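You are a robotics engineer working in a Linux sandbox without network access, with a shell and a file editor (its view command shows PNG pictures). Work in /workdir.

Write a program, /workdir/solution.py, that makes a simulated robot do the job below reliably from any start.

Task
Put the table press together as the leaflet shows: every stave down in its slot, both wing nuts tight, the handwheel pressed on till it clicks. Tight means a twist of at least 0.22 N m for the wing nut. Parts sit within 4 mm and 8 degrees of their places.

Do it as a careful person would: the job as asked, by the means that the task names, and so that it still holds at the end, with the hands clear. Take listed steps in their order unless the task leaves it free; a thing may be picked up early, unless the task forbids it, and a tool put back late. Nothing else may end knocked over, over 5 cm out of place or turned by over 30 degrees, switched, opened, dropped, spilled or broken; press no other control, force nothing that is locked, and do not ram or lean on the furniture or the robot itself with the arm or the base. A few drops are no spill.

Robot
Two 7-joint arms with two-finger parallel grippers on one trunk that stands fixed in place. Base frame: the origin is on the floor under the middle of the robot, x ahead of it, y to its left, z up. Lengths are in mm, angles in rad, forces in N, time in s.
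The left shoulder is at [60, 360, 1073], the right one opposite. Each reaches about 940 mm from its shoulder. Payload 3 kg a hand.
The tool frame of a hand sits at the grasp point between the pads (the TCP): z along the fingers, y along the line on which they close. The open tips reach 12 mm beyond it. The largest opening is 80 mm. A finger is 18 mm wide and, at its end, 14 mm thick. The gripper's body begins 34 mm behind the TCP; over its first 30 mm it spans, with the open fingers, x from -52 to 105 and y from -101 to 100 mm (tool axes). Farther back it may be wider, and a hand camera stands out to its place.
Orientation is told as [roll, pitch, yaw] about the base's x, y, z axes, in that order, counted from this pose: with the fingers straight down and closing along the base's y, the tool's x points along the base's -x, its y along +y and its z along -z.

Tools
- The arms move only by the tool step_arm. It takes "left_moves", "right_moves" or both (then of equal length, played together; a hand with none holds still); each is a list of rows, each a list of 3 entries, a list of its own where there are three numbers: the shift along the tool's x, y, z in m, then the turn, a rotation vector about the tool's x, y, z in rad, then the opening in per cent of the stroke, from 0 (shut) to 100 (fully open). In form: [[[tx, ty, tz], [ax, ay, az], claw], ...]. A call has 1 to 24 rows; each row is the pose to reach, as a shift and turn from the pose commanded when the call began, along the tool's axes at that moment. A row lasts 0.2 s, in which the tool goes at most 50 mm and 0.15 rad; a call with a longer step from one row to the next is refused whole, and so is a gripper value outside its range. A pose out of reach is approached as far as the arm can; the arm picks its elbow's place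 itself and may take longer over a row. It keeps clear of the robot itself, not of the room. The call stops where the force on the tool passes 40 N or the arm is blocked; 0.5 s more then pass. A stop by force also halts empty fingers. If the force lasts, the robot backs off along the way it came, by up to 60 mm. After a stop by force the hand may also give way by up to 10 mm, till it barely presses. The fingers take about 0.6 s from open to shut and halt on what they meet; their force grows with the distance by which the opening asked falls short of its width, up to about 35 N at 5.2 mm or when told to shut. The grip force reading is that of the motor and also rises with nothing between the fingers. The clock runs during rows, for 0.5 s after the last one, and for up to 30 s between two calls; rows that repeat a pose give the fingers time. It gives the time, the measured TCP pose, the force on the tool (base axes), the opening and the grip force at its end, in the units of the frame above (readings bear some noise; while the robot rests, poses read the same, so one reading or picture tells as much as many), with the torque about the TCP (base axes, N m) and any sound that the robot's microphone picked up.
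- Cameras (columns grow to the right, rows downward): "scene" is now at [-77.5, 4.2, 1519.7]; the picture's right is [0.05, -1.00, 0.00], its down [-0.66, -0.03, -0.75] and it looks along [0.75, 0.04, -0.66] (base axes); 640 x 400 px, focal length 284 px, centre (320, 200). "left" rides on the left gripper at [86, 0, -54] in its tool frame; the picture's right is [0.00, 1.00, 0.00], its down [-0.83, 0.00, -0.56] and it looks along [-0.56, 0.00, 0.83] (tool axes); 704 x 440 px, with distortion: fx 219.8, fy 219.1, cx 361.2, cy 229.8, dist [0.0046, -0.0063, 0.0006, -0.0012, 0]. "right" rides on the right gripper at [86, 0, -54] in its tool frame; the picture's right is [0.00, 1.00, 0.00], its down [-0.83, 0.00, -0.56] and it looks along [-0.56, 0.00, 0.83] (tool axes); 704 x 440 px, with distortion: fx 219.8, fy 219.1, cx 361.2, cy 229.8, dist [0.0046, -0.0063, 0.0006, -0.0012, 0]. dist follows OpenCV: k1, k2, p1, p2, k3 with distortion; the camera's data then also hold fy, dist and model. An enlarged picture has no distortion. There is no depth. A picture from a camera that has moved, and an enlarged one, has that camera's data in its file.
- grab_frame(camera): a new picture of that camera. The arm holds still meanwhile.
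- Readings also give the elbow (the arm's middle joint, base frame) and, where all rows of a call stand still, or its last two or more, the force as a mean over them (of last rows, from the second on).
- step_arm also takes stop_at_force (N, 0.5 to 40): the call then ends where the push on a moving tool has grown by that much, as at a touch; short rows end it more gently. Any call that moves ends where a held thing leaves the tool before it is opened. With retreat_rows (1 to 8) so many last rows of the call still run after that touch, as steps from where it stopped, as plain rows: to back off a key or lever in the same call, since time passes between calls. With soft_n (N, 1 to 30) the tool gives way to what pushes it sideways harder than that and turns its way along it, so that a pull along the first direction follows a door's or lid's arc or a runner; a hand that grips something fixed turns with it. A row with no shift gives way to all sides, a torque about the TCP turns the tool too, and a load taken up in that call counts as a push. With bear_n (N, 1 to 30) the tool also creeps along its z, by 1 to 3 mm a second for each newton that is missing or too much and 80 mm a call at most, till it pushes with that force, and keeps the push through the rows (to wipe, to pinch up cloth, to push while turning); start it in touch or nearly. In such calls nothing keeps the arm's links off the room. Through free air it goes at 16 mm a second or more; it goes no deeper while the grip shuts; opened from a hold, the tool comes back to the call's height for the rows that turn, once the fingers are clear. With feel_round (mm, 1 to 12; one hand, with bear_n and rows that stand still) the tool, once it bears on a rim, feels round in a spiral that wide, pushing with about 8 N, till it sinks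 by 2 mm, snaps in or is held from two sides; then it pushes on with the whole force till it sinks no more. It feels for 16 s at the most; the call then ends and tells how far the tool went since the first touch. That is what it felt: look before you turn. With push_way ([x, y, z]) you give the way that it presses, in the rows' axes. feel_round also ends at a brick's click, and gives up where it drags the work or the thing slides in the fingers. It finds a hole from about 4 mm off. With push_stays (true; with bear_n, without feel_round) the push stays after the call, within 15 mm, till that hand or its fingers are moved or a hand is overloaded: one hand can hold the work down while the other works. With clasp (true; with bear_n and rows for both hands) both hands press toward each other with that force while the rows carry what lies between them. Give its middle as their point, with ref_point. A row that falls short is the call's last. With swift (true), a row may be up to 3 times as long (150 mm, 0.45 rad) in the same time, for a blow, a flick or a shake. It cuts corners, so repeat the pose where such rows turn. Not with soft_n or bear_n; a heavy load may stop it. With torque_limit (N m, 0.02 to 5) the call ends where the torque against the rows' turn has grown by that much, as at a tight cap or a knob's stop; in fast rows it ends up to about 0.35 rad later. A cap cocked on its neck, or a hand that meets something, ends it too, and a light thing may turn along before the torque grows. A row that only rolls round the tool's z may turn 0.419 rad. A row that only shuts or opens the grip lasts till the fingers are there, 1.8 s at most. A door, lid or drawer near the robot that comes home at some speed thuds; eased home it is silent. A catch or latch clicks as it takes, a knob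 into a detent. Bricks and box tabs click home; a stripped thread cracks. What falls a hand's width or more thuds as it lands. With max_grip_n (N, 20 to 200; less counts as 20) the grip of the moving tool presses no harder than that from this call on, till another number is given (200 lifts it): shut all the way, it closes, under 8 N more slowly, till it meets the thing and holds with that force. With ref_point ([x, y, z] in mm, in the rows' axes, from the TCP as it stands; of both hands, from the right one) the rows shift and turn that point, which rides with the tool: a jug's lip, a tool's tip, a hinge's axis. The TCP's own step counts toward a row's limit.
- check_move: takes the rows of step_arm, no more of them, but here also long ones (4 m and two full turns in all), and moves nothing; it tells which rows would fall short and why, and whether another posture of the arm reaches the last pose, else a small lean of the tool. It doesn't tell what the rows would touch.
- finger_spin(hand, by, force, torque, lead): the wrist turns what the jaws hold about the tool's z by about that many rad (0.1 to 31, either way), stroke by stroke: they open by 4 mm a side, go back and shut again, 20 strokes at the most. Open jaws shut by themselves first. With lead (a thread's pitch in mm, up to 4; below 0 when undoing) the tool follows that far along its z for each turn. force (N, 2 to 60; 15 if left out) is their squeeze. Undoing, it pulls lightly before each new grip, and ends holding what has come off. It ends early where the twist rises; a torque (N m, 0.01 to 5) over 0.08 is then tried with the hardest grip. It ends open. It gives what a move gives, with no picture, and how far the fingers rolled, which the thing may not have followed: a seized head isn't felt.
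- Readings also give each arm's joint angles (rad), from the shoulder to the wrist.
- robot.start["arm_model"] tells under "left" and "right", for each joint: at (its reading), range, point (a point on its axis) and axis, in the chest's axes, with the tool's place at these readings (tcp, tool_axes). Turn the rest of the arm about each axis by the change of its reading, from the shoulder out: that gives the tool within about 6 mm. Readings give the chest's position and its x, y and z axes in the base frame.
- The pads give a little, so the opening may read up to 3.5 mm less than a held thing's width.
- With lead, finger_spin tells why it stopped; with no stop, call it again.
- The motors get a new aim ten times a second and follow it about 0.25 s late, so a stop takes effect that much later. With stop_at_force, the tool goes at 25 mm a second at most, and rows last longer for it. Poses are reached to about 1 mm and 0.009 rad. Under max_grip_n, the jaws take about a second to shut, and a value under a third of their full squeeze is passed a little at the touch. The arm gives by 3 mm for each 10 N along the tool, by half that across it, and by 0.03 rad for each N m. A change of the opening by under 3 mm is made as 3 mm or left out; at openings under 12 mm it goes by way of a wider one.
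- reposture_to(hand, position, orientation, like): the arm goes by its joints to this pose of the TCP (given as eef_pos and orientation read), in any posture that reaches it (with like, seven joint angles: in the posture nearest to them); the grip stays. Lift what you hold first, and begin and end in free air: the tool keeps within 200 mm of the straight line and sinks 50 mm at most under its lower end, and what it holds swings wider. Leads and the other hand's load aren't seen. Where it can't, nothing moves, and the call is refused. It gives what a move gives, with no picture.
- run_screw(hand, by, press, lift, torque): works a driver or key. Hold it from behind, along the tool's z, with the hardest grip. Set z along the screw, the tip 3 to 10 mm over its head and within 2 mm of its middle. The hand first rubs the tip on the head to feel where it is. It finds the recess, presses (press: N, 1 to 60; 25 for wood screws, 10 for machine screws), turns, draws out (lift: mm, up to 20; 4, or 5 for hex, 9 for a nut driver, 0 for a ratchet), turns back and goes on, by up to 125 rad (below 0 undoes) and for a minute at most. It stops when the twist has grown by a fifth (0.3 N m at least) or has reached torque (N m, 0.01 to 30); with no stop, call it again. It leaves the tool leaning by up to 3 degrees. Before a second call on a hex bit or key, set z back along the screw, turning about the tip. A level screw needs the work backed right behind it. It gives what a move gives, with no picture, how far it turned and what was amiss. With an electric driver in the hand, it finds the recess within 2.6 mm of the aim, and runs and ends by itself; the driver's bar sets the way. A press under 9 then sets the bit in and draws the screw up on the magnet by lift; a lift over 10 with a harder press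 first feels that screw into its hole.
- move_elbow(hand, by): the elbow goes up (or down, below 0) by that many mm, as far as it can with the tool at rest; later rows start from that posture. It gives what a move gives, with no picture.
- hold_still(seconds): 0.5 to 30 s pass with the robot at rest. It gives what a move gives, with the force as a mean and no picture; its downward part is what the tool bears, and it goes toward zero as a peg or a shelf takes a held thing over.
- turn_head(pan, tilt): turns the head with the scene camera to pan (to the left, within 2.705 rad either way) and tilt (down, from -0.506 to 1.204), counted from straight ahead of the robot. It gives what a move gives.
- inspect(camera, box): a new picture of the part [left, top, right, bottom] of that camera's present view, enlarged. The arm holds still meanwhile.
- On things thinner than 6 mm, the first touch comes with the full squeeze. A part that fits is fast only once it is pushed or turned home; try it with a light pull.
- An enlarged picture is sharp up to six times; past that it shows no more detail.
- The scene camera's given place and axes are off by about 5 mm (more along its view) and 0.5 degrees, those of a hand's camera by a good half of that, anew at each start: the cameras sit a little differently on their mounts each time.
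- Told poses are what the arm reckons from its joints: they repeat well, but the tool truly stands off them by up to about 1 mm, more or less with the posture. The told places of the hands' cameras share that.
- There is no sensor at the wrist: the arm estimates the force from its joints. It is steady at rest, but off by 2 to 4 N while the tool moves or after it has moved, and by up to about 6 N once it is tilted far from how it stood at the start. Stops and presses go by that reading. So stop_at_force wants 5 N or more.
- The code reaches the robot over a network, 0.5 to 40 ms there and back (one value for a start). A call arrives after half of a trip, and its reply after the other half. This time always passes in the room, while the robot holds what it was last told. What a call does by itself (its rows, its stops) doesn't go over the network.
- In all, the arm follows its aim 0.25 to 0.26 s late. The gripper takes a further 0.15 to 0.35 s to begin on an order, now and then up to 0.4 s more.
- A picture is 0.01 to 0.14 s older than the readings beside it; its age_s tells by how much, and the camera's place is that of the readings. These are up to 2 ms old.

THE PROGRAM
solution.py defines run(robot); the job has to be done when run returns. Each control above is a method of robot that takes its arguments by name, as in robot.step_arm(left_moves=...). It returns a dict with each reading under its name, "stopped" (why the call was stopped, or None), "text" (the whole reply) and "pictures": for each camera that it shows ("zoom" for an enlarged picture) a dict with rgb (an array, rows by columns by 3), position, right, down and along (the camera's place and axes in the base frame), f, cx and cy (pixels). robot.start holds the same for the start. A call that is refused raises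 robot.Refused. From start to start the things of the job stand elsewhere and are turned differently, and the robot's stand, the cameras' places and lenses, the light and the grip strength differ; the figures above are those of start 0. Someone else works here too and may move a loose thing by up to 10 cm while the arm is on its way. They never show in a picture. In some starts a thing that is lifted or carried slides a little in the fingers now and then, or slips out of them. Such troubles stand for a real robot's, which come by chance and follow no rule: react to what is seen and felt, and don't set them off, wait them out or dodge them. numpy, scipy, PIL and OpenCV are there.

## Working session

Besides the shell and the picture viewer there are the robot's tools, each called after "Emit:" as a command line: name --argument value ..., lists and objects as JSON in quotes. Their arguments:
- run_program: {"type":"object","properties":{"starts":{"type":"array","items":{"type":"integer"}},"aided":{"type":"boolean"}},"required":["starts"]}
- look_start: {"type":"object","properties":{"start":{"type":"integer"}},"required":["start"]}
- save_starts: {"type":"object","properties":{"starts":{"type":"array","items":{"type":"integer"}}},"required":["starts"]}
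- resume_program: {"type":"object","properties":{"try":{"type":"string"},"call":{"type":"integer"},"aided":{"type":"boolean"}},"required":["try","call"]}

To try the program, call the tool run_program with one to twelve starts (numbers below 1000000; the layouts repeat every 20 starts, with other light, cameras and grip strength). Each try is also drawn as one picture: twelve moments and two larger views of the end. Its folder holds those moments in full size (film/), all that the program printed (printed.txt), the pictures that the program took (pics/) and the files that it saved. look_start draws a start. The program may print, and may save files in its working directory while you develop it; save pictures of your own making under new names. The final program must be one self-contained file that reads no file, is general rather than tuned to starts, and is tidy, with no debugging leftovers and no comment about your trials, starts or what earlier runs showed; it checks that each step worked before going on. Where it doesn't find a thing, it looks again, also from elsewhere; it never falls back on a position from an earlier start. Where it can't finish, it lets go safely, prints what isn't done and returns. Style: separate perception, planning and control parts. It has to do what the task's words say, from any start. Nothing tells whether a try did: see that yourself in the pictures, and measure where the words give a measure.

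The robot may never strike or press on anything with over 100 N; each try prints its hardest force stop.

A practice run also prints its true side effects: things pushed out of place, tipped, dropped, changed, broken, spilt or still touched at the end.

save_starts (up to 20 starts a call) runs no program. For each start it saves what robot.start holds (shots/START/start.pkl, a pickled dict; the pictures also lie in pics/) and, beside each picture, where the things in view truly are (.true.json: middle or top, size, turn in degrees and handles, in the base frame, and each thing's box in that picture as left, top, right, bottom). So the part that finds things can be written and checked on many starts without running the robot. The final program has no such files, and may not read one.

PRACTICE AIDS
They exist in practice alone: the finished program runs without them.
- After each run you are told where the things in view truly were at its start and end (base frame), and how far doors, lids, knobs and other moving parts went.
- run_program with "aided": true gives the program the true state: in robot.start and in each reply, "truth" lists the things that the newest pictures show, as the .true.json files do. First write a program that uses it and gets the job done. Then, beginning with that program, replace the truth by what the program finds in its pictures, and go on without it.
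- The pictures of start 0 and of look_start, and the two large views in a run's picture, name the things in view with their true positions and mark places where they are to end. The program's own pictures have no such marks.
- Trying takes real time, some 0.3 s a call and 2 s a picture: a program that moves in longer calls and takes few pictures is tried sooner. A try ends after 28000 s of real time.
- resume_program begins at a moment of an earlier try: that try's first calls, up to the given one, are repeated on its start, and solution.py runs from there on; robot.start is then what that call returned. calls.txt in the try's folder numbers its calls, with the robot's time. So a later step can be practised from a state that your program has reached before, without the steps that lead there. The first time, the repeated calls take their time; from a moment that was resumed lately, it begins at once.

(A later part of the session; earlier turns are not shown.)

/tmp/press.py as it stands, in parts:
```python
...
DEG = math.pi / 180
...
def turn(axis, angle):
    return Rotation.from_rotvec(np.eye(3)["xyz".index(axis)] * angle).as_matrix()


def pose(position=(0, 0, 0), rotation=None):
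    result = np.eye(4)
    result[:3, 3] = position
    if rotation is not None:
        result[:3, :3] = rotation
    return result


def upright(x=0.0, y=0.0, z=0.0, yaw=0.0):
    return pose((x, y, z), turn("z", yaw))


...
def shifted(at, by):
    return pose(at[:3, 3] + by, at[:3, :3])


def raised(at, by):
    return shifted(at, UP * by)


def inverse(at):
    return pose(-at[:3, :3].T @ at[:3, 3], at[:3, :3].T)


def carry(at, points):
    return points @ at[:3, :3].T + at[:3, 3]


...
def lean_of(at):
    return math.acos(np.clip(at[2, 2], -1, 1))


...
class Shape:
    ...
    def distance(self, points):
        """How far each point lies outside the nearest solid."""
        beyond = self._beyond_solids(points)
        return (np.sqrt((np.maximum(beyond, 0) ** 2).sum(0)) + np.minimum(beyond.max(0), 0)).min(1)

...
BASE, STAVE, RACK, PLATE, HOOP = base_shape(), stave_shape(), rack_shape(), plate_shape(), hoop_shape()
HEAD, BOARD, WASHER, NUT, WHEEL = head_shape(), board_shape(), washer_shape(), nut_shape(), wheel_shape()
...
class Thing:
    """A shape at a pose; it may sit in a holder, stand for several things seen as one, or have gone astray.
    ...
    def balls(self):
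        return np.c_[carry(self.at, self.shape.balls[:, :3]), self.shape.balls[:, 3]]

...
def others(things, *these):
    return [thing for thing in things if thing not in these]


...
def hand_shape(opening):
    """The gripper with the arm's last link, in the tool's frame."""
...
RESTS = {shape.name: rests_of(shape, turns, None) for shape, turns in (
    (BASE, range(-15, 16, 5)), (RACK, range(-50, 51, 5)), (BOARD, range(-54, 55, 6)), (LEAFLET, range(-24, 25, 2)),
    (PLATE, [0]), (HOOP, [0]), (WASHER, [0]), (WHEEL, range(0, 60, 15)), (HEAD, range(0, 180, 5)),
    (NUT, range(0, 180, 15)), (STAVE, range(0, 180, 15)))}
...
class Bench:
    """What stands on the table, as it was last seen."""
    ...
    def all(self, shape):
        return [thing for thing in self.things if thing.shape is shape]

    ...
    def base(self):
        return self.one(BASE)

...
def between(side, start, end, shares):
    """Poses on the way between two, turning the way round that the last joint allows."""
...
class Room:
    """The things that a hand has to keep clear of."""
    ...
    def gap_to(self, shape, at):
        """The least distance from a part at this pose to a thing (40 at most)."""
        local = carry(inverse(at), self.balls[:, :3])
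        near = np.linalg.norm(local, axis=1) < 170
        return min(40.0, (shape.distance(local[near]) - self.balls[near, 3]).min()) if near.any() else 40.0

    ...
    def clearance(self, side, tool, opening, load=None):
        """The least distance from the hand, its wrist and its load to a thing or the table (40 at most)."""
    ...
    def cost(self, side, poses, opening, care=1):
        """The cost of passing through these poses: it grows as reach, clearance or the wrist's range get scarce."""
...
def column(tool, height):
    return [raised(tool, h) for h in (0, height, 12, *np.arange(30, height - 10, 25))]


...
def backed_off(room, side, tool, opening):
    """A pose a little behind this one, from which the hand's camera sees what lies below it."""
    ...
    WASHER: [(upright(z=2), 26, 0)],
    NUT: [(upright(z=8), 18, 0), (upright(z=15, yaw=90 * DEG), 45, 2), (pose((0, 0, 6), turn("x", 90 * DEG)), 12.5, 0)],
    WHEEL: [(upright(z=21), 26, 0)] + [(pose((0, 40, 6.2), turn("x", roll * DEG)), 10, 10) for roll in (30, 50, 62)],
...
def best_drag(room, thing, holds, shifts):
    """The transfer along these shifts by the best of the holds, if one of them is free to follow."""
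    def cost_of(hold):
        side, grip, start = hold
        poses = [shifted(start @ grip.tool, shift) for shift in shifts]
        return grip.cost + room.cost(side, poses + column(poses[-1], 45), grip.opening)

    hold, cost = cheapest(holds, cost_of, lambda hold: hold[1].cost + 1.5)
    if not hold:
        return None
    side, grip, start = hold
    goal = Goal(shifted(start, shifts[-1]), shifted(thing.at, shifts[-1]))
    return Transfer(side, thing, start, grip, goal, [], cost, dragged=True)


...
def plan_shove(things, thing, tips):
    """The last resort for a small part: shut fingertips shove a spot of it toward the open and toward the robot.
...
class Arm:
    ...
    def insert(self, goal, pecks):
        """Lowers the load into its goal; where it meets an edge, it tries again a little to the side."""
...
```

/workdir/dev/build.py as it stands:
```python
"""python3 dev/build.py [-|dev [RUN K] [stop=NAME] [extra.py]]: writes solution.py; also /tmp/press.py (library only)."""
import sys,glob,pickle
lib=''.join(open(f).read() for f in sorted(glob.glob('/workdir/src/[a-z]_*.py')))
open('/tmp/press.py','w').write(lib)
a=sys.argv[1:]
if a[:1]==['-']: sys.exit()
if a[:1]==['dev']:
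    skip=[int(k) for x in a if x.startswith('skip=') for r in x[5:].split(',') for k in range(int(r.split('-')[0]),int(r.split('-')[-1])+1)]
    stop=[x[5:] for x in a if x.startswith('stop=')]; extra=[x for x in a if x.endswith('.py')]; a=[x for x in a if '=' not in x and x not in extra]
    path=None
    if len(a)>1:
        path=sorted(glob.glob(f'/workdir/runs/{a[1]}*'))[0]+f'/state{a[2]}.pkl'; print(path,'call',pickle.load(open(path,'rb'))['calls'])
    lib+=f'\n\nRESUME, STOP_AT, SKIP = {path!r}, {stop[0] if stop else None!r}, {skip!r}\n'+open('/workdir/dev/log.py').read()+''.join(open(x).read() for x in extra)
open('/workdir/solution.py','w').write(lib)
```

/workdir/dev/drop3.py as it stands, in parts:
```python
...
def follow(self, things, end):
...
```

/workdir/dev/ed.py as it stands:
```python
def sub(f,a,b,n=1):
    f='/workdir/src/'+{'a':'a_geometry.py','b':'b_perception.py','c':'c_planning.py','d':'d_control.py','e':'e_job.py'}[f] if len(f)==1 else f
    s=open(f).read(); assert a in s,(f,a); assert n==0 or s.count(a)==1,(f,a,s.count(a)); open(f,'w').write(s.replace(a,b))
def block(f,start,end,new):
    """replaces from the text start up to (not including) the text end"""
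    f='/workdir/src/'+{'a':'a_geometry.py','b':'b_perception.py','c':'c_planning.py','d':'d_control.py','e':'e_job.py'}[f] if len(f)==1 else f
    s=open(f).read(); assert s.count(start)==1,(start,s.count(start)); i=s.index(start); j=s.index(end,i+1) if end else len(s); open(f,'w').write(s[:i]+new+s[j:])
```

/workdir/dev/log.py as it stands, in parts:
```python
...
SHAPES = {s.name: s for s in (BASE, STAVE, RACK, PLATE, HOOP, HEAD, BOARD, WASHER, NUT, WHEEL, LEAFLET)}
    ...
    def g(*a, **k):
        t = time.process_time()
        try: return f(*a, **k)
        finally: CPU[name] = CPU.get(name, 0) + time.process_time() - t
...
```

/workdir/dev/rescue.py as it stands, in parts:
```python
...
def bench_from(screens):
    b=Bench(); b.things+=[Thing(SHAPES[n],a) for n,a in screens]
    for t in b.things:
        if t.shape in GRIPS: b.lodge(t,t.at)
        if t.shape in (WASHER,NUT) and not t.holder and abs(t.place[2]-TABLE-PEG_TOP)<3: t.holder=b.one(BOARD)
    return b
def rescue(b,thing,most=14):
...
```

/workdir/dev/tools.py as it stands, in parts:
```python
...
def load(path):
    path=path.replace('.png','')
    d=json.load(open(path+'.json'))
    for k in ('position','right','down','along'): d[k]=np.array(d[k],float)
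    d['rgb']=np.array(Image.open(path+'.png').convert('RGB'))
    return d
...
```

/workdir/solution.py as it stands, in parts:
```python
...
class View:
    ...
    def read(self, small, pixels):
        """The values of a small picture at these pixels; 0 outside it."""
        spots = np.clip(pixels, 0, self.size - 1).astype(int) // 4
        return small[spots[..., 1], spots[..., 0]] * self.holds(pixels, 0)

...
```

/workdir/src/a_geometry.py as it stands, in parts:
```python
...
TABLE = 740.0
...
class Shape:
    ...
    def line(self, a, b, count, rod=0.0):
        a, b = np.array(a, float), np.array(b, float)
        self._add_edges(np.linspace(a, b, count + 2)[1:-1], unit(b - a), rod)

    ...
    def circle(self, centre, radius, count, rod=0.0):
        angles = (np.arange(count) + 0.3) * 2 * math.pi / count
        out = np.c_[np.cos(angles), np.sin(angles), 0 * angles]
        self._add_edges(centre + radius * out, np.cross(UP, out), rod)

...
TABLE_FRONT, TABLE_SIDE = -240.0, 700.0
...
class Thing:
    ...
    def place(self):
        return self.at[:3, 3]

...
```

```bash
cd /workdir && cat > /tmp/n2.py <<'EOF'
import sys; sys.path.insert(0,'/workdir/dev')
from rescue import *
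import json
d=pickle.load(open('/workdir/runs/046_start122/fallen529.pkl','rb'))
b=bench_from(d['screens'])
st=pickle.load(open('/workdir/runs/040_start122/state17.pkl','rb')); print(st['bias'])
for k in (582,625,627):
    j=json.load(open(f'/workdir/runs/046_start122/pics/{k}_zoom.json'))
    print(k,{q:j[q] for q in j if q in('position','along','right','down','camera','tool')})
for t in b.things:
    if t.shape in (HOOP,HEAD,BASE): print(t.shape.name,t.place)
at=pose((681.7,109.3,754.2),Rotation.from_euler('xyz',(124,0,138.9),degrees=True).as_matrix())
nut=Thing(NUT,at); b.things.append(nut)
for seed in range(6):
    np.random.seed(seed); t=plan_shove(b.things,nut,tips_behind)
    tool=t.start@t.grip.tool; print(t.side,round(t.cost),(t.goal.at-t.start)[:2,3],tool[:3,3],tool[:3,0],tool[:3,2])
    above=raised(tool,40); back=backed_off(Room(others(b.things,nut)),t.side,above,0)
    for name,p in (('back',back),('mid',between(t.side,back,above,[.5])[0]),('above',above),('20',raised(tool,20)),('tool',tool)):
        out=[]
        for th in b.things:
            if th.shape in (HOOP,HEAD,BASE,WHEEL):
                B=th.balls(); loc=carry(inverse(p),B[:,:3]); g=hand_shape(0).distance(loc)-B[:,3]; out.append(f'{th.shape.name} {g.min():.1f} at {loc[g.argmin()].round()}')
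        print('   ',name,round(Room(others(b.things,nut)).clearance(t.side,p,0),1),'|',' | '.join(out))
    if round(t.cost)==27: break
EOF
python3 /tmp/n2.py; sed -n '530,536p' runs/046_start122/calls.txt
```

```text
{'left': array([-0.75,  1.16,  0.58]), 'right': array([ 0. ,  0. , -0.2])}
582 {'position': [605.1, 163.1, 905.9], 'right': [0.7051, 0.7091, -0.0017], 'down': [0.4657, -0.4612, 0.7553], 'along': [0.5349, -0.5333, -0.6554]}
625 {'position': [603.5, 163.3, 904.2], 'right': [0.7025, 0.7117, -0.0031], 'down': [0.4699, -0.4604, 0.7531], 'along': [0.5346, -0.5305, -0.6579]}
627 {'position': [616.3, 151.8, 841.3], 'right': [0.7086, 0.7056, -0.0029], 'down': [0.4637, -0.4626, 0.7557], 'along': [0.5319, -0.5368, -0.655]}
base [789.76  50.92 740.  ]
hoop [789.9   50.85 859.76]
press head [790.02  50.03 897.08]
left 28 [ 0. 50.] [683.68  84.37 771.58] [-0.68  0.68 -0.26] [ 0.18 -0.18 -0.97]
    back 23.6 | base 31.0 at [-51. 123. -23.] | hoop 35.7 at [-41.  23.  26.] | handwheel 99.7 at [ 52. -46.  96.] | press head 23.6 at [-37. 124. -49.]
    mid 4.4 | base 21.6 at [-54. 123. -65.] | hoop 4.4 at [-52.  16. -36.] | handwheel 74.3 at [ 52. -46.  64.] | press head 16.2 at [-45. 113. -71.]
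    above -2.4 | base 14.0 at [-10.  17.  26.] | hoop -2.4 at [-50.  15. -51.] | handwheel 51.5 at [ 36. -25.  54.] | press head 9.7 at [ -45.  113. -103.]
    20 -1.5 | base 4.7 at [-13. -16.  12.] | hoop -1.5 at [-49.  16. -58.] | handwheel 33.7 at [ 31. -25.  35.] | press head 13.3 at [ -51.  113. -122.]
    tool 2.5 | base 4.1 at [-14. -21.  -8.] | hoop 2.5 at [-54.  16. -77.] | handwheel 20.4 at [ 26. -25.  16.] | press head 17.1 at [ -50.  119. -143.]
left 28 [ 0. 50.] [683.68  84.37 771.58] [-0.68  0.68 -0.26] [ 0.18 -0.18 -0.97]
    back 23.6 | base 31.0 at [-51. 123. -23.] | hoop 35.7 at [-41.  23.  26.] | handwheel 99.7 at [ 52. -46.  96.] | press head 23.6 at [-37. 124. -49.]
    mid 4.4 | base 21.6 at [-54. 123. -65.] | hoop 4.4 at [-52.  16. -36.] | handwheel 74.3 at [ 52. -46.  64.] | press head 16.2 at [-45. 113. -71.]
    above -2.4 | base 14.0 at [-10.  17.  26.] | hoop -2.4 at [-50.  15. -51.] | handwheel 51.5 at [ 36. -25.  54.] | press head 9.7 at [ -45.  113. -103.]
    20 -1.5 | base 4.7 at [-13. -16.  12.] | hoop -1.5 at [-49.  16. -58.] | handwheel 33.7 at [ 31. -25.  35.] | press head 13.3 at [ -51.  113. -122.]
    tool 2.5 | base 4.1 at [-14. -21.  -8.] | hoop 2.5 at [-54.  16. -77.] | handwheel 20.4 at [ 26. -25.  16.] | press head 17.1 at [ -50.  119. -143.]
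left 28 [ 0. 50.] [683.68  84.37 771.58] [-0.68  0.68 -0.26] [ 0.18 -0.18 -0.97]
    back 23.6 | base 31.0 at [-51. 123. -23.] | hoop 35.7 at [-41.  23.  26.] | handwheel 99.7 at [ 52. -46.  96.] | press head 23.6 at [-37. 124. -49.]
    mid 4.4 | base 21.6 at [-54. 123. -65.] | hoop 4.4 at [-52.  16. -36.] | handwheel 74.3 at [ 52. -46.  64.] | press head 16.2 at [-45. 113. -71.]
    above -2.4 | base 14.0 at [-10.  17.  26.] | hoop -2.4 at [-50.  15. -51.] | handwheel 51.5 at [ 36. -25.  54.] | press head 9.7 at [ -45.  113. -103.]
    20 -1.5 | base 4.7 at [-13. -16.  12.] | hoop -1.5 at [-49.  16. -58.] | handwheel 33.7 at [ 31. -25.  35.] | press head 13.3 at [ -51.  113. -122.]
    tool 2.5 | base 4.1 at [-14. -21.  -8.] | hoop 2.5 at [-54.  16. -77.] | handwheel 20.4 at [ 26. -25.  16.] | press head 17.1 at [ -50.  119. -143.]
left 28 [ 0. 50.] [683.68  84.37 771.58] [-0.68  0.68 -0.26] [ 0.18 -0.18 -0.97]
    back 23.6 | base 31.0 at [-51. 123. -23.] | hoop 35.7 at [-41.  23.  26.] | handwheel 99.7 at [ 52. -46.  96.] | press head 23.6 at [-37. 124. -49.]
    mid 4.4 | base 21.6 at [-54. 123. -65.] | hoop 4.4 at [-52.  16. -36.] | handwheel 74.3 at [ 52. -46.  64.] | press head 16.2 at [-45. 113. -71.]
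    above -2.4 | base 14.0 at [-10.  17.  26.] | hoop -2.4 at [-50.  15. -51.] | handwheel 51.5 at [ 36. -25.  54.] | press head 9.7 at [ -45.  113. -103.]
    20 -1.5 | base 4.7 at [-13. -16.  12.] | hoop -1.5 at [-49.  16. -58.] | handwheel 33.7 at [ 31. -25.  35.] | press head 13.3 at [ -51.  113. -122.]
    tool 2.5 | base 4.1 at [-14. -21.  -8.] | hoop 2.5 at [-54.  16. -77.] | handwheel 20.4 at [ 26. -25.  16.] | press head 17.1 at [ -50.  119. -143.]
left 28 [ 0. 50.] [683.68  84.37 771.58] [-0.68  0.68 -0.26] [ 0.18 -0.18 -0.97]
    back 23.6 | base 31.0 at [-51. 123. -23.] | hoop 35.7 at [-41.  23.  26.] | handwheel 99.7 at [ 52. -46.  96.] | press head 23.6 at [-37. 124. -49.]
    mid 4.4 | base 21.6 at [-54. 123. -65.] | hoop 4.4 at [-52.  16. -36.] | handwheel 74.3 at [ 52. -46.  64.] | press head 16.2 at [-45. 113. -71.]
    above -2.4 | base 14.0 at [-10.  17.  26.] | hoop -2.4 at [-50.  15. -51.] | handwheel 51.5 at [ 36. -25.  54.] | press head 9.7 at [ -45.  113. -103.]
    20 -1.5 | base 4.7 at [-13. -16.  12.] | hoop -1.5 at [-49.  16. -58.] | handwheel 33.7 at [ 31. -25.  35.] | press head 13.3 at [ -51.  113. -122.]
    tool 2.5 | base 4.1 at [-14. -21.  -8.] | hoop 2.5 at [-54.  16. -77.] | handwheel 20.4 at [ 26. -25.  16.] | press head 17.1 at [ -50.  119. -143.]
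left 28 [ 0. 50.] [683.68  84.37 771.58] [-0.68  0.68 -0.26] [ 0.18 -0.18 -0.97]
    back 23.6 | base 31.0 at [-51. 123. -23.] | hoop 35.7 at [-41.  23.  26.] | handwheel 99.7 at [ 52. -46.  96.] | press head 23.6 at [-37. 124. -49.]
    mid 4.4 | base 21.6 at [-54. 123. -65.] | hoop 4.4 at [-52.  16. -36.] | handwheel 74.3 at [ 52. -46.  64.] | press head 16.2 at [-45. 113. -71.]
    above -2.4 | base 14.0 at [-10.  17.  26.] | hoop -2.4 at [-50.  15. -51.] | handwheel 51.5 at [ 36. -25.  54.] | press head 9.7 at [ -45.  113. -103.]
    20 -1.5 | base 4.7 at [-13. -16.  12.] | hoop -1.5 at [-49.  16. -58.] | handwheel 33.7 at [ 31. -25.  35.] | press head 13.3 at [ -51.  113. -122.]
    tool 2.5 | base 4.1 at [-14. -21.  -8.] | hoop 2.5 at [-54.  16. -77.] | handwheel 20.4 at [ 26. -25.  16.] | press head 17.1 at [ -50.  119. -143.]
530 863.8 s reposture_to
531 863.9 s check_move
532 866.2 s step_arm
533 866.2 s inspect
534 869.6 s step_arm
535 871.3 s step_arm
536 872.2 s step_arm
```

```bash
cd /workdir && python3 - <<'EOF'
import sys; sys.path.insert(0,'dev')
from ed import *
sub('c', '''        poses = [shifted(start @ grip.tool, shift) for shift in shifts]
        return grip.cost + room.cost(side, poses + column(poses[-1], 45), grip.opening)
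''', '''        poses = [tool for shift in shifts for tool in column(shifted(start @ grip.tool, shift), 45)]
        return grip.cost + room.cost(side, poses, grip.opening)
''')
sub('c', '''    """The transfer along these shifts by the best of the holds, if one of them is free to follow."""''',
 '''    """The transfer along these shifts by the best of the holds that is free to follow, and to rise from anywhere."""''')
sub('c', 'turn("x", 90 * DEG)), 12.5, 0)]', 'turn("x", 90 * DEG)), 13.5, 0)]')
EOF
python3 dev/build.py -; awk 'length>120' src/*.py; python3 -c "
import pickle;C=pickle.load(open('/workdir/dev/plancases.pkl','rb'));print(len(C))"
(timeout 570 python3 dev/rescue.py 0 2 > /tmp/r0.txt 2>&1 &) ; timeout 570 python3 dev/rescue.py 1 2 > /tmp/r1.txt 2>&1; sleep 3; cat /tmp/r0.txt /tmp/r1.txt | cut -c1-220
```

```text
21
030_start2/fallen2346 stave [25.  2. 59.] lean89 in4 basest>rack:18(6s) SELFpush[-87.  50.]:14(98s) SELF>table:34(1s)
030_start2/fallen448 stave [-46. 148.   5.] lean90 in3 SELF>table:40(3s) SELF>rack:54(2s)
030_start3/fallen622 stave [-158.   16.   13.] lean89 in2 SELFdrag[  0. -40.]:12(7s) SELF>rack:27(4s)
030_start6/fallen322 stave [-86.  51.  21.] lean66 in8 basest>rack:34(9s) SELFdrag[-104.  -60.]:49(5s) SELF>rack:10(3s)
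030_start16/fallen1256 stave [-102.  167.   76.] lean0 in8 SELF>base:14(1s)
030_start16/fallen1148 stave [-143.  105.   21.] lean73 in7 SELF>rack:21(1s)
030_start2/fallen3034 stave [-57.  26.  94.] lean10 in6 SELF>base:28(4s)
030_start8/fallen212 stave [-172.   66.    6.] lean90 in4 SELF>rack:21(1s)
030_start8/fallen612 stave [-148.   92.   14.] lean90 in11 SELF>base:33(3s)
106a wing nut [-100. -387.   21.] lean90 in18 SELF>table:43(1s)
037_start117/fallen781 handwheel [-190.    2.   23.] lean148 in19 SELF>table:57(10s)
030_start16/fallen298 stave [ 14. -34.  60.] lean89 in5 SELFpush[-87.  50.]:15(109s) SELF>table:35(3s) SELF>rack:29(1s)
030_start3/fallen140 stave [-79. 105.   5.] lean90 in2 SELFpush[-25. -43.]:13(115s) rackst>base:31(10s) SELFdrag[-40.   0.]:28(5s) SELF>rack:21(2s)
030_start17/fallen523 stave [-148.  137.    4.] lean90 in1 SELF>table:47(5s) SELF>table:48(2s)
030_start17/fallen97 stave [-181.  250.   73.] lean17 in1 SELF>base:16(1s)
030_start6/fallen754 wing nut [-183. -114.    9.] lean90 in16 SELF>table:46(3s)
030_start16/fallen235 stave [-120.  -45.    5.] lean90 in5 SELFpush[-50.  87.]:9(4s) SELF>rack:30(1s)
030_start2/fallen3418 stave [-75. -17.  59.] lean75 in7 basest>rack:8(3s) basest>rack:12(2s) SELF>rack:35(1s)
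030_start8/fallen459 stave [-19. 173.   6.] lean89 in10 SELF>table:54(1s) SELF>rack:30(1s)
029_start19/fallen179 stave [-74. 106.  51.] lean0 in3 SELF>base:38(3s)
106b wing nut [-129. -406.   21.] lean90 in18 SELFpush[-50. -87.]:7(2s) SELFpush[   0. -100.]:4(2s) SELF>table:44(1s)
```

```bash
cd /workdir && cat > /tmp/mc2.py <<'EOF'
import sys; sys.path.insert(0,'/workdir/dev')
from rescue import *
import glob
shape={'nut':NUT,'washer':WASHER}[sys.argv[1]]
rng=np.random.default_rng(int(sys.argv[2])); fs=sorted(glob.glob(f'/workdir/runs/040_start*/state{17 if shape is NUT else 15}.pkl'))
for k in range(int(sys.argv[3])):
    f=fs[rng.integers(len(fs))]; d=pickle.load(open(f,'rb')); b=Bench(); T=b.things
    T+=[Thing(SHAPES[n],at) for n,at,_ in d['things']]
    for t,(_,_,h) in zip(T,d['things']): t.holder=None if h is None else T[h]
    nut=b.all(shape)[0]; room=Room(others(T,nut))
    while True:
        a=rng.uniform(60,300)*DEG; p=b.base.place+rng.uniform(95,170)*np.array([math.cos(a),math.sin(a),0])
        at=shifted(upright(yaw=rng.random()*6.283)@RESTS[shape.name][12+24*rng.integers(3) if shape is NUT else 0],p)
        if room.gap_to(shape,at)>0: break
    nut.holder=None; nut.at=at
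    print(k,f[-15:-12],shape.name,(nut.centre-b.base.place).round(),f'lean{lean_of(at)/DEG:.0f}',*rescue(b,nut,7),flush=True)
EOF
(timeout 560 python3 /tmp/mc2.py washer 1 30 > /tmp/r0.txt 2>&1 &) ; timeout 560 python3 /tmp/mc2.py nut 2 30 > /tmp/r1.txt 2>&1; sleep 2; cat /tmp/r0.txt /tmp/r1.txt | cut -c1-200
```

```text
0 126 washer [  33. -101.    2.] lean0 NONE(27s)
1 126 washer [-89.  90.   2.] lean0 NONE(31s)
2 123 washer [-95. -20.   2.] lean0 NONE(34s)
3 125 washer [-118.  -19.    2.] lean0 SELFdrag[-40.   0.]:29(3s) SELF>base:34(2s)
4 122 washer [-103.   20.    2.] lean0 NONE(70s)
5 124 washer [-37. 109.   2.] lean0 SELFpush[-25. -43.]:23(39s) NONE(31s)
6 121 washer [-168.   10.    2.] lean0 SELF>base:27(2s)
7 124 washer [ -80. -110.    2.] lean0 loose ha>table:6(36s) SELF>base:30(2s)
8 128 washer [  52. -123.    2.] lean0 SELF>base:41(1s)
9 122 washer [-133.  -76.    2.] lean0 SELF>base:27(2s)
10 129 washer [ 47. 126.   2.] lean0 NONE(28s)
11 135 washer [ 37. 138.   2.] lean0 SELF>base:46(8s)
12 123 washer [-85. 133.   2.] lean0 NONE(56s)
0 130 wing nut [-104.  117.   10.] lean124 SELFpush[-50.   0.]:8(9s) SELF>table:26(3s) SELF>table:27(2s)
1 124 wing nut [-63. -89.   9.] lean90 SELFpush[-50.  87.]:22(4s) NONE(20s)
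2 127 wing nut [-139.   40.   10.] lean124 SELFpush[-43. -25.]:10(3s) SELF>table:40(2s) SELF>table:43(1s)
3 127 wing nut [  55. -135.   10.] lean124 SELFpush[-43. -25.]:14(8s) SELFpush[-43.  25.]:11(16s) SELFpush[-50.   0.]:16(6s) SELFpush[-43. -25.]:9(20s) SELF>table:24(3s) SELF>table:43(2s)
4 123 wing nut [-107.   80.    9.] lean90 SELF>table:75(4s) SELF>table:43(3s)
5 129 wing nut [-119.  113.    9.] lean90 NONE(13s)
6 128 wing nut [-116. -109.    9.] lean90 SELF>table:26(11s) SELF>table:49(4s)
7 125 wing nut [-139.  -10.    9.] lean90 SELF>table:46(2s)
8 123 wing nut [-147.    1.    9.] lean90 SELF>table:76(5s) SELF>table:47(4s)
9 126 wing nut [-160.   29.    9.] lean90 SELF>table:42(2s)
10 125 wing nut [  56. -128.    9.] lean90 NONE(10s)
11 129 wing nut [-32. 103.   9.] lean90 NONE(26s)
12 129 wing nut [-165.   -3.    9.] lean90 SELF>table:42(3s)
13 121 wing nut [-61. 134.  10.] lean124 SELF>table:28(4s) SELF>table:38(3s)
14 121 wing nut [-108.  124.   10.] lean124 SELF>table:21(5s) SELF>table:37(3s)
15 121 wing nut [-63.  72.   9.] lean90 NONE(31s)
16 122 wing nut [ 47. 162.  10.] lean124 SELFpush[-43.  25.]:18(2s) SELF>table:24(4s) SELF>table:29(4s)
17 124 wing nut [ 39. 118.   9.] lean90 SELFpush[  0. -50.]:24(5s) NONE(16s)
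18 126 wing nut [50. 93.  9.] lean90 NONE(12s)
19 125 wing nut [-95. 104.   9.] lean90 NONE(17s)
20 135 wing nut [ 35. -93.   9.] lean90 NONE(8s)
21 127 wing nut [-42. -90.  10.] lean124 NONE(24s)
22 126 wing nut [-124. -106.   10.] lean124 SELF>table:22(3s) SELF>table:36(1s)
23 129 wing nut [ 50. 161.   9.] lean90 SELF>table:46(0s)
24 121 wing nut [-73. 121.   9.] lean90 SELF>table:26(5s) SELF>table:94(2s)
25 125 wing nut [ -46. -150.    9.] lean90 SELF>table:28(3s) SELF>table:51(1s)
26 129 wing nut [-155.   64.   10.] lean124 SELFpush[-25.  43.]:7(4s) SELFpush[   0. -100.]:16(3s) SELF>table:21(5s) SELF>table:35(2s)
27 135 wing nut [ 54. 152.  10.] lean124 SELF>table:28(4s) SELF>table:31(3s)
28 128 wing nut [-38. 131.   9.] lean90 SELF>table:39(8s) SELF>table:50(4s)
29 122 wing nut [ 80. 142.   9.] lean90 SELFpush[-87.  50.]:16(12s) SELF>table:51(2s)
```

```bash
cd /workdir && cat > /tmp/n3.py <<'EOF'
import sys; sys.path.insert(0,'/workdir/dev')
from rescue import *
cases=[('126',WASHER,(-89,90)),('123',WASHER,(-85,133)),('129',WASHER,(47,126)),('123',WASHER,(-95,-20)),('129',NUT,(-119,113)),('125',NUT,(-95,104)),('125',NUT,(56,-128)),('127',NUT,(-42,-90))]
ims=[]
for s,shape,p in cases:
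    d=pickle.load(open(f'/workdir/runs/040_start{s}/state{17 if shape is NUT else 15}.pkl','rb')); b=Bench(); T=b.things
    T+=[Thing(SHAPES[n],at) for n,at,_ in d['things']]
    im=np.full((420,350,3),255,'u1')
    B=np.vstack([t.balls() for t in T]); B=B[np.argsort(B[:,2])]
    def px(q): return (int(175-(q[1]-b.base.place[1]-p[1]*0.5)*0.9),int(150-(q[0]-b.base.place[0])*0.9))
    for q in B:
        h=np.clip((q[2]-TABLE)/220,0,1); cv2.circle(im,px(q),max(int(q[3]*0.9),1),(int(220*(1-h)),int(200*abs(1-2*h)),int(255*h)),-1)
    cv2.circle(im,px(b.base.place+(*p,0)),12,(0,0,0),2); cv2.putText(im,f'{s} {shape.name} {p}',(4,14),0,0.5,(0,0,0),1)
    cv2.line(im,(0,int(150-TABLE_FRONT*0.9)),(350,int(150-TABLE_FRONT*0.9)),(0,0,0),1)
    ims.append(im)
cv2.imwrite('/tmp/e1.png',np.vstack([np.hstack(ims[:4]),np.hstack(ims[4:])]))
EOF
python3 /tmp/n3.py; grep -n "def base_shape" -A38 src/a_geometry.py | grep -v "line(\|circle("
```

```text
240:def base_shape():
241-    shape = Shape("base")
242-    for k in range(12):
243-        at = upright(z=RING_TOP, yaw=k * 30 * DEG)
245-        for r in (54.55, 70.75):
247-        shape.block(carry(at, np.array([62.65, 0, -9])), (8.1, 17, 9), k * 30 * DEG, pitch=18)
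248-    for radius in (88.9, 84.85):
250-    shape.barrel(0, 0, 88.9, 31, 49.6, bore=84.85)
251-    shape.barrel(0, 0, 84.85, 31, SLOT_FLOOR)
252-    shape.barrel(0, 0, 53, SLOT_FLOOR, PLATE_FLOOR)
253-    shape.block((-103, 0, 37), (17, 11, 6))
254-    for y in (-POST_Y, POST_Y):
256-        shape.barrel(0, y, 14, 0, 49.6)
257-        shape.block((0, 1.2 * y, 2), (9, 10, 2), pitch=10)
260-        shape.barrel(0, y, 8, 40, POST_SHOULDER)
263-        shape.barrel(0, y, 4, POST_SHOULDER, STUD_TOP - 1)
264-    return shape
265-
266-
267-def stave_shape():
268-    shape = Shape("stave", 2)
269-    shape.block((0, 0, 50), STAVE_HALF, pitch=9)
270-    x, y, z = STAVE_HALF - 1.2
271-    for u in (-1, 1):
272-        for v in (-1, 1):
276-    return shape
277-
278-
```

View /tmp/e1.png

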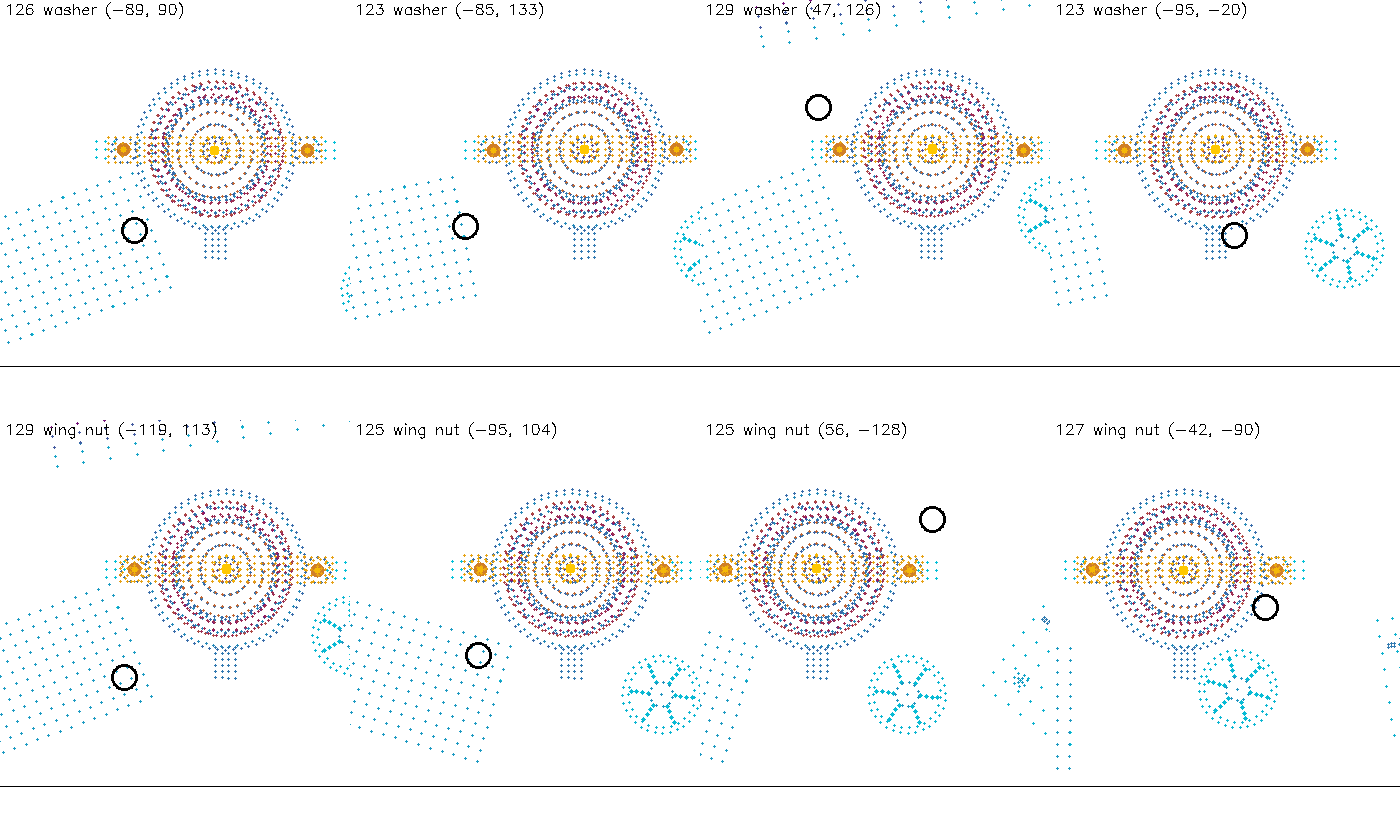

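```bash
cd /workdir && python3 dev/build.py && awk 'length>120' solution.py; sed -n 1,60p solution.py; grep -nE "#" solution.py | cut -c1-150; grep -niE "\b(trial|start [0-9]|earlier run|debug|todo|tuned|observed)\b" solution.py; python3 - <<'EOF'
import ast,re
src=open('/workdir/solution.py').read(); tree=ast.parse(src)
names=[n.name for n in ast.walk(tree) if isinstance(n,(ast.FunctionDef,ast.ClassDef))]+[t.id for n in tree.body if isinstance(n,ast.Assign) for x in n.targets for t in ast.walk(x) if isinstance(t,ast.Name)]
print('unused:',[n for n in set(names) if not n.startswith('__') and len(re.findall(r'\b'+n+r'\b',src))<2])
EOF
rm -rf /tmp/src_048; cp -r src /tmp/src_048; md5sum solution.py
```

```text
"""Put the table press together as its leaflet shows.

The file has five parts: geometry (poses and models of the parts), perception,
planning, control, and the job itself.  Lengths are in mm, angles in rad.
"""
import math
import re
from contextlib import suppress
from dataclasses import dataclass, field, replace
from functools import cached_property, lru_cache, partial
from itertools import product

import cv2
import numpy as np
from scipy.spatial.distance import cdist
from scipy.spatial.transform import Rotation

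# =============================================================================
# Geometry: poses, and models of the parts
# =============================================================================

TABLE = 740.0
FINGERS_DOWN = np.diag([-1.0, 1.0, -1.0])
UP = np.array([0.0, 0.0, 1.0])
DEG = math.pi / 180
ROUND = 24


def turn(axis, angle):
    return Rotation.from_rotvec(np.eye(3)["xyz".index(axis)] * angle).as_matrix()


def pose(position=(0, 0, 0), rotation=None):
    result = np.eye(4)
    result[:3, 3] = position
    if rotation is not None:
        result[:3, :3] = rotation
    return result


def upright(x=0.0, y=0.0, z=0.0, yaw=0.0):
    return pose((x, y, z), turn("z", yaw))


def tool_pose(position, yaw, tilt=0.0):
    """A tool that closes level; with tilt > 0 its camera's side hangs low."""
    return pose(position, turn("z", yaw) @ turn("y", -tilt) @ FINGERS_DOWN)


def shifted(at, by):
    return pose(at[:3, 3] + by, at[:3, :3])


def raised(at, by):
    return shifted(at, UP * by)


def inverse(at):
    return pose(-at[:3, :3].T @ at[:3, 3], at[:3, :3].T)

18:# =============================================================================
19:# Geometry: poses, and models of the parts
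20:# =============================================================================
229:# The base is fixed to the table.  Its frame has its origin on the table, and its x points away from the spout.
420:# The leaflet's steps: a name, a kind of part, and its seat in the base's frame.
479:        ((-20, -102, -52), (20, 102, -34)),         # the body, in three tiers
482:        ((-52, -17, -82), (-19, 17, -40)),          # the box on its back
483:        ((20, -6, -100), (80, 6, -66)),             # the camera's stalk
484:        ((76, -13, -84), (107, 13, -48)),           # the camera
485:        ((-40, -105, -148), (40, 105, -102)),       # cable and handle
486:        ((-45, -45, -255), (45, 45, -102)),         # the last link
504:# =============================================================================
505:# Perception: models are laid over enlarged pictures, edge on edge
506:# =============================================================================
511:STAVE_TINT = (0.28, 0.30)   # log(red / green) and log(green / blue), beyond those of the table
1068:# =============================================================================
1069:# Planning: what an arm can reach, and what it would hit
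1070:# =============================================================================
1318:# Where a toppled part can be pinched: a frame whose y is the line of closing, the width there, and a cost.
1754:# =============================================================================
1755:# Control: the arms, the grippers and the cameras
1756:# =============================================================================
2085:# =============================================================================
2086:# The job: the leaflet's steps, each one checked before the next
2087:# =============================================================================
unused: []
3e0af2c9496467d858509facbcc727ae  solution.py
```

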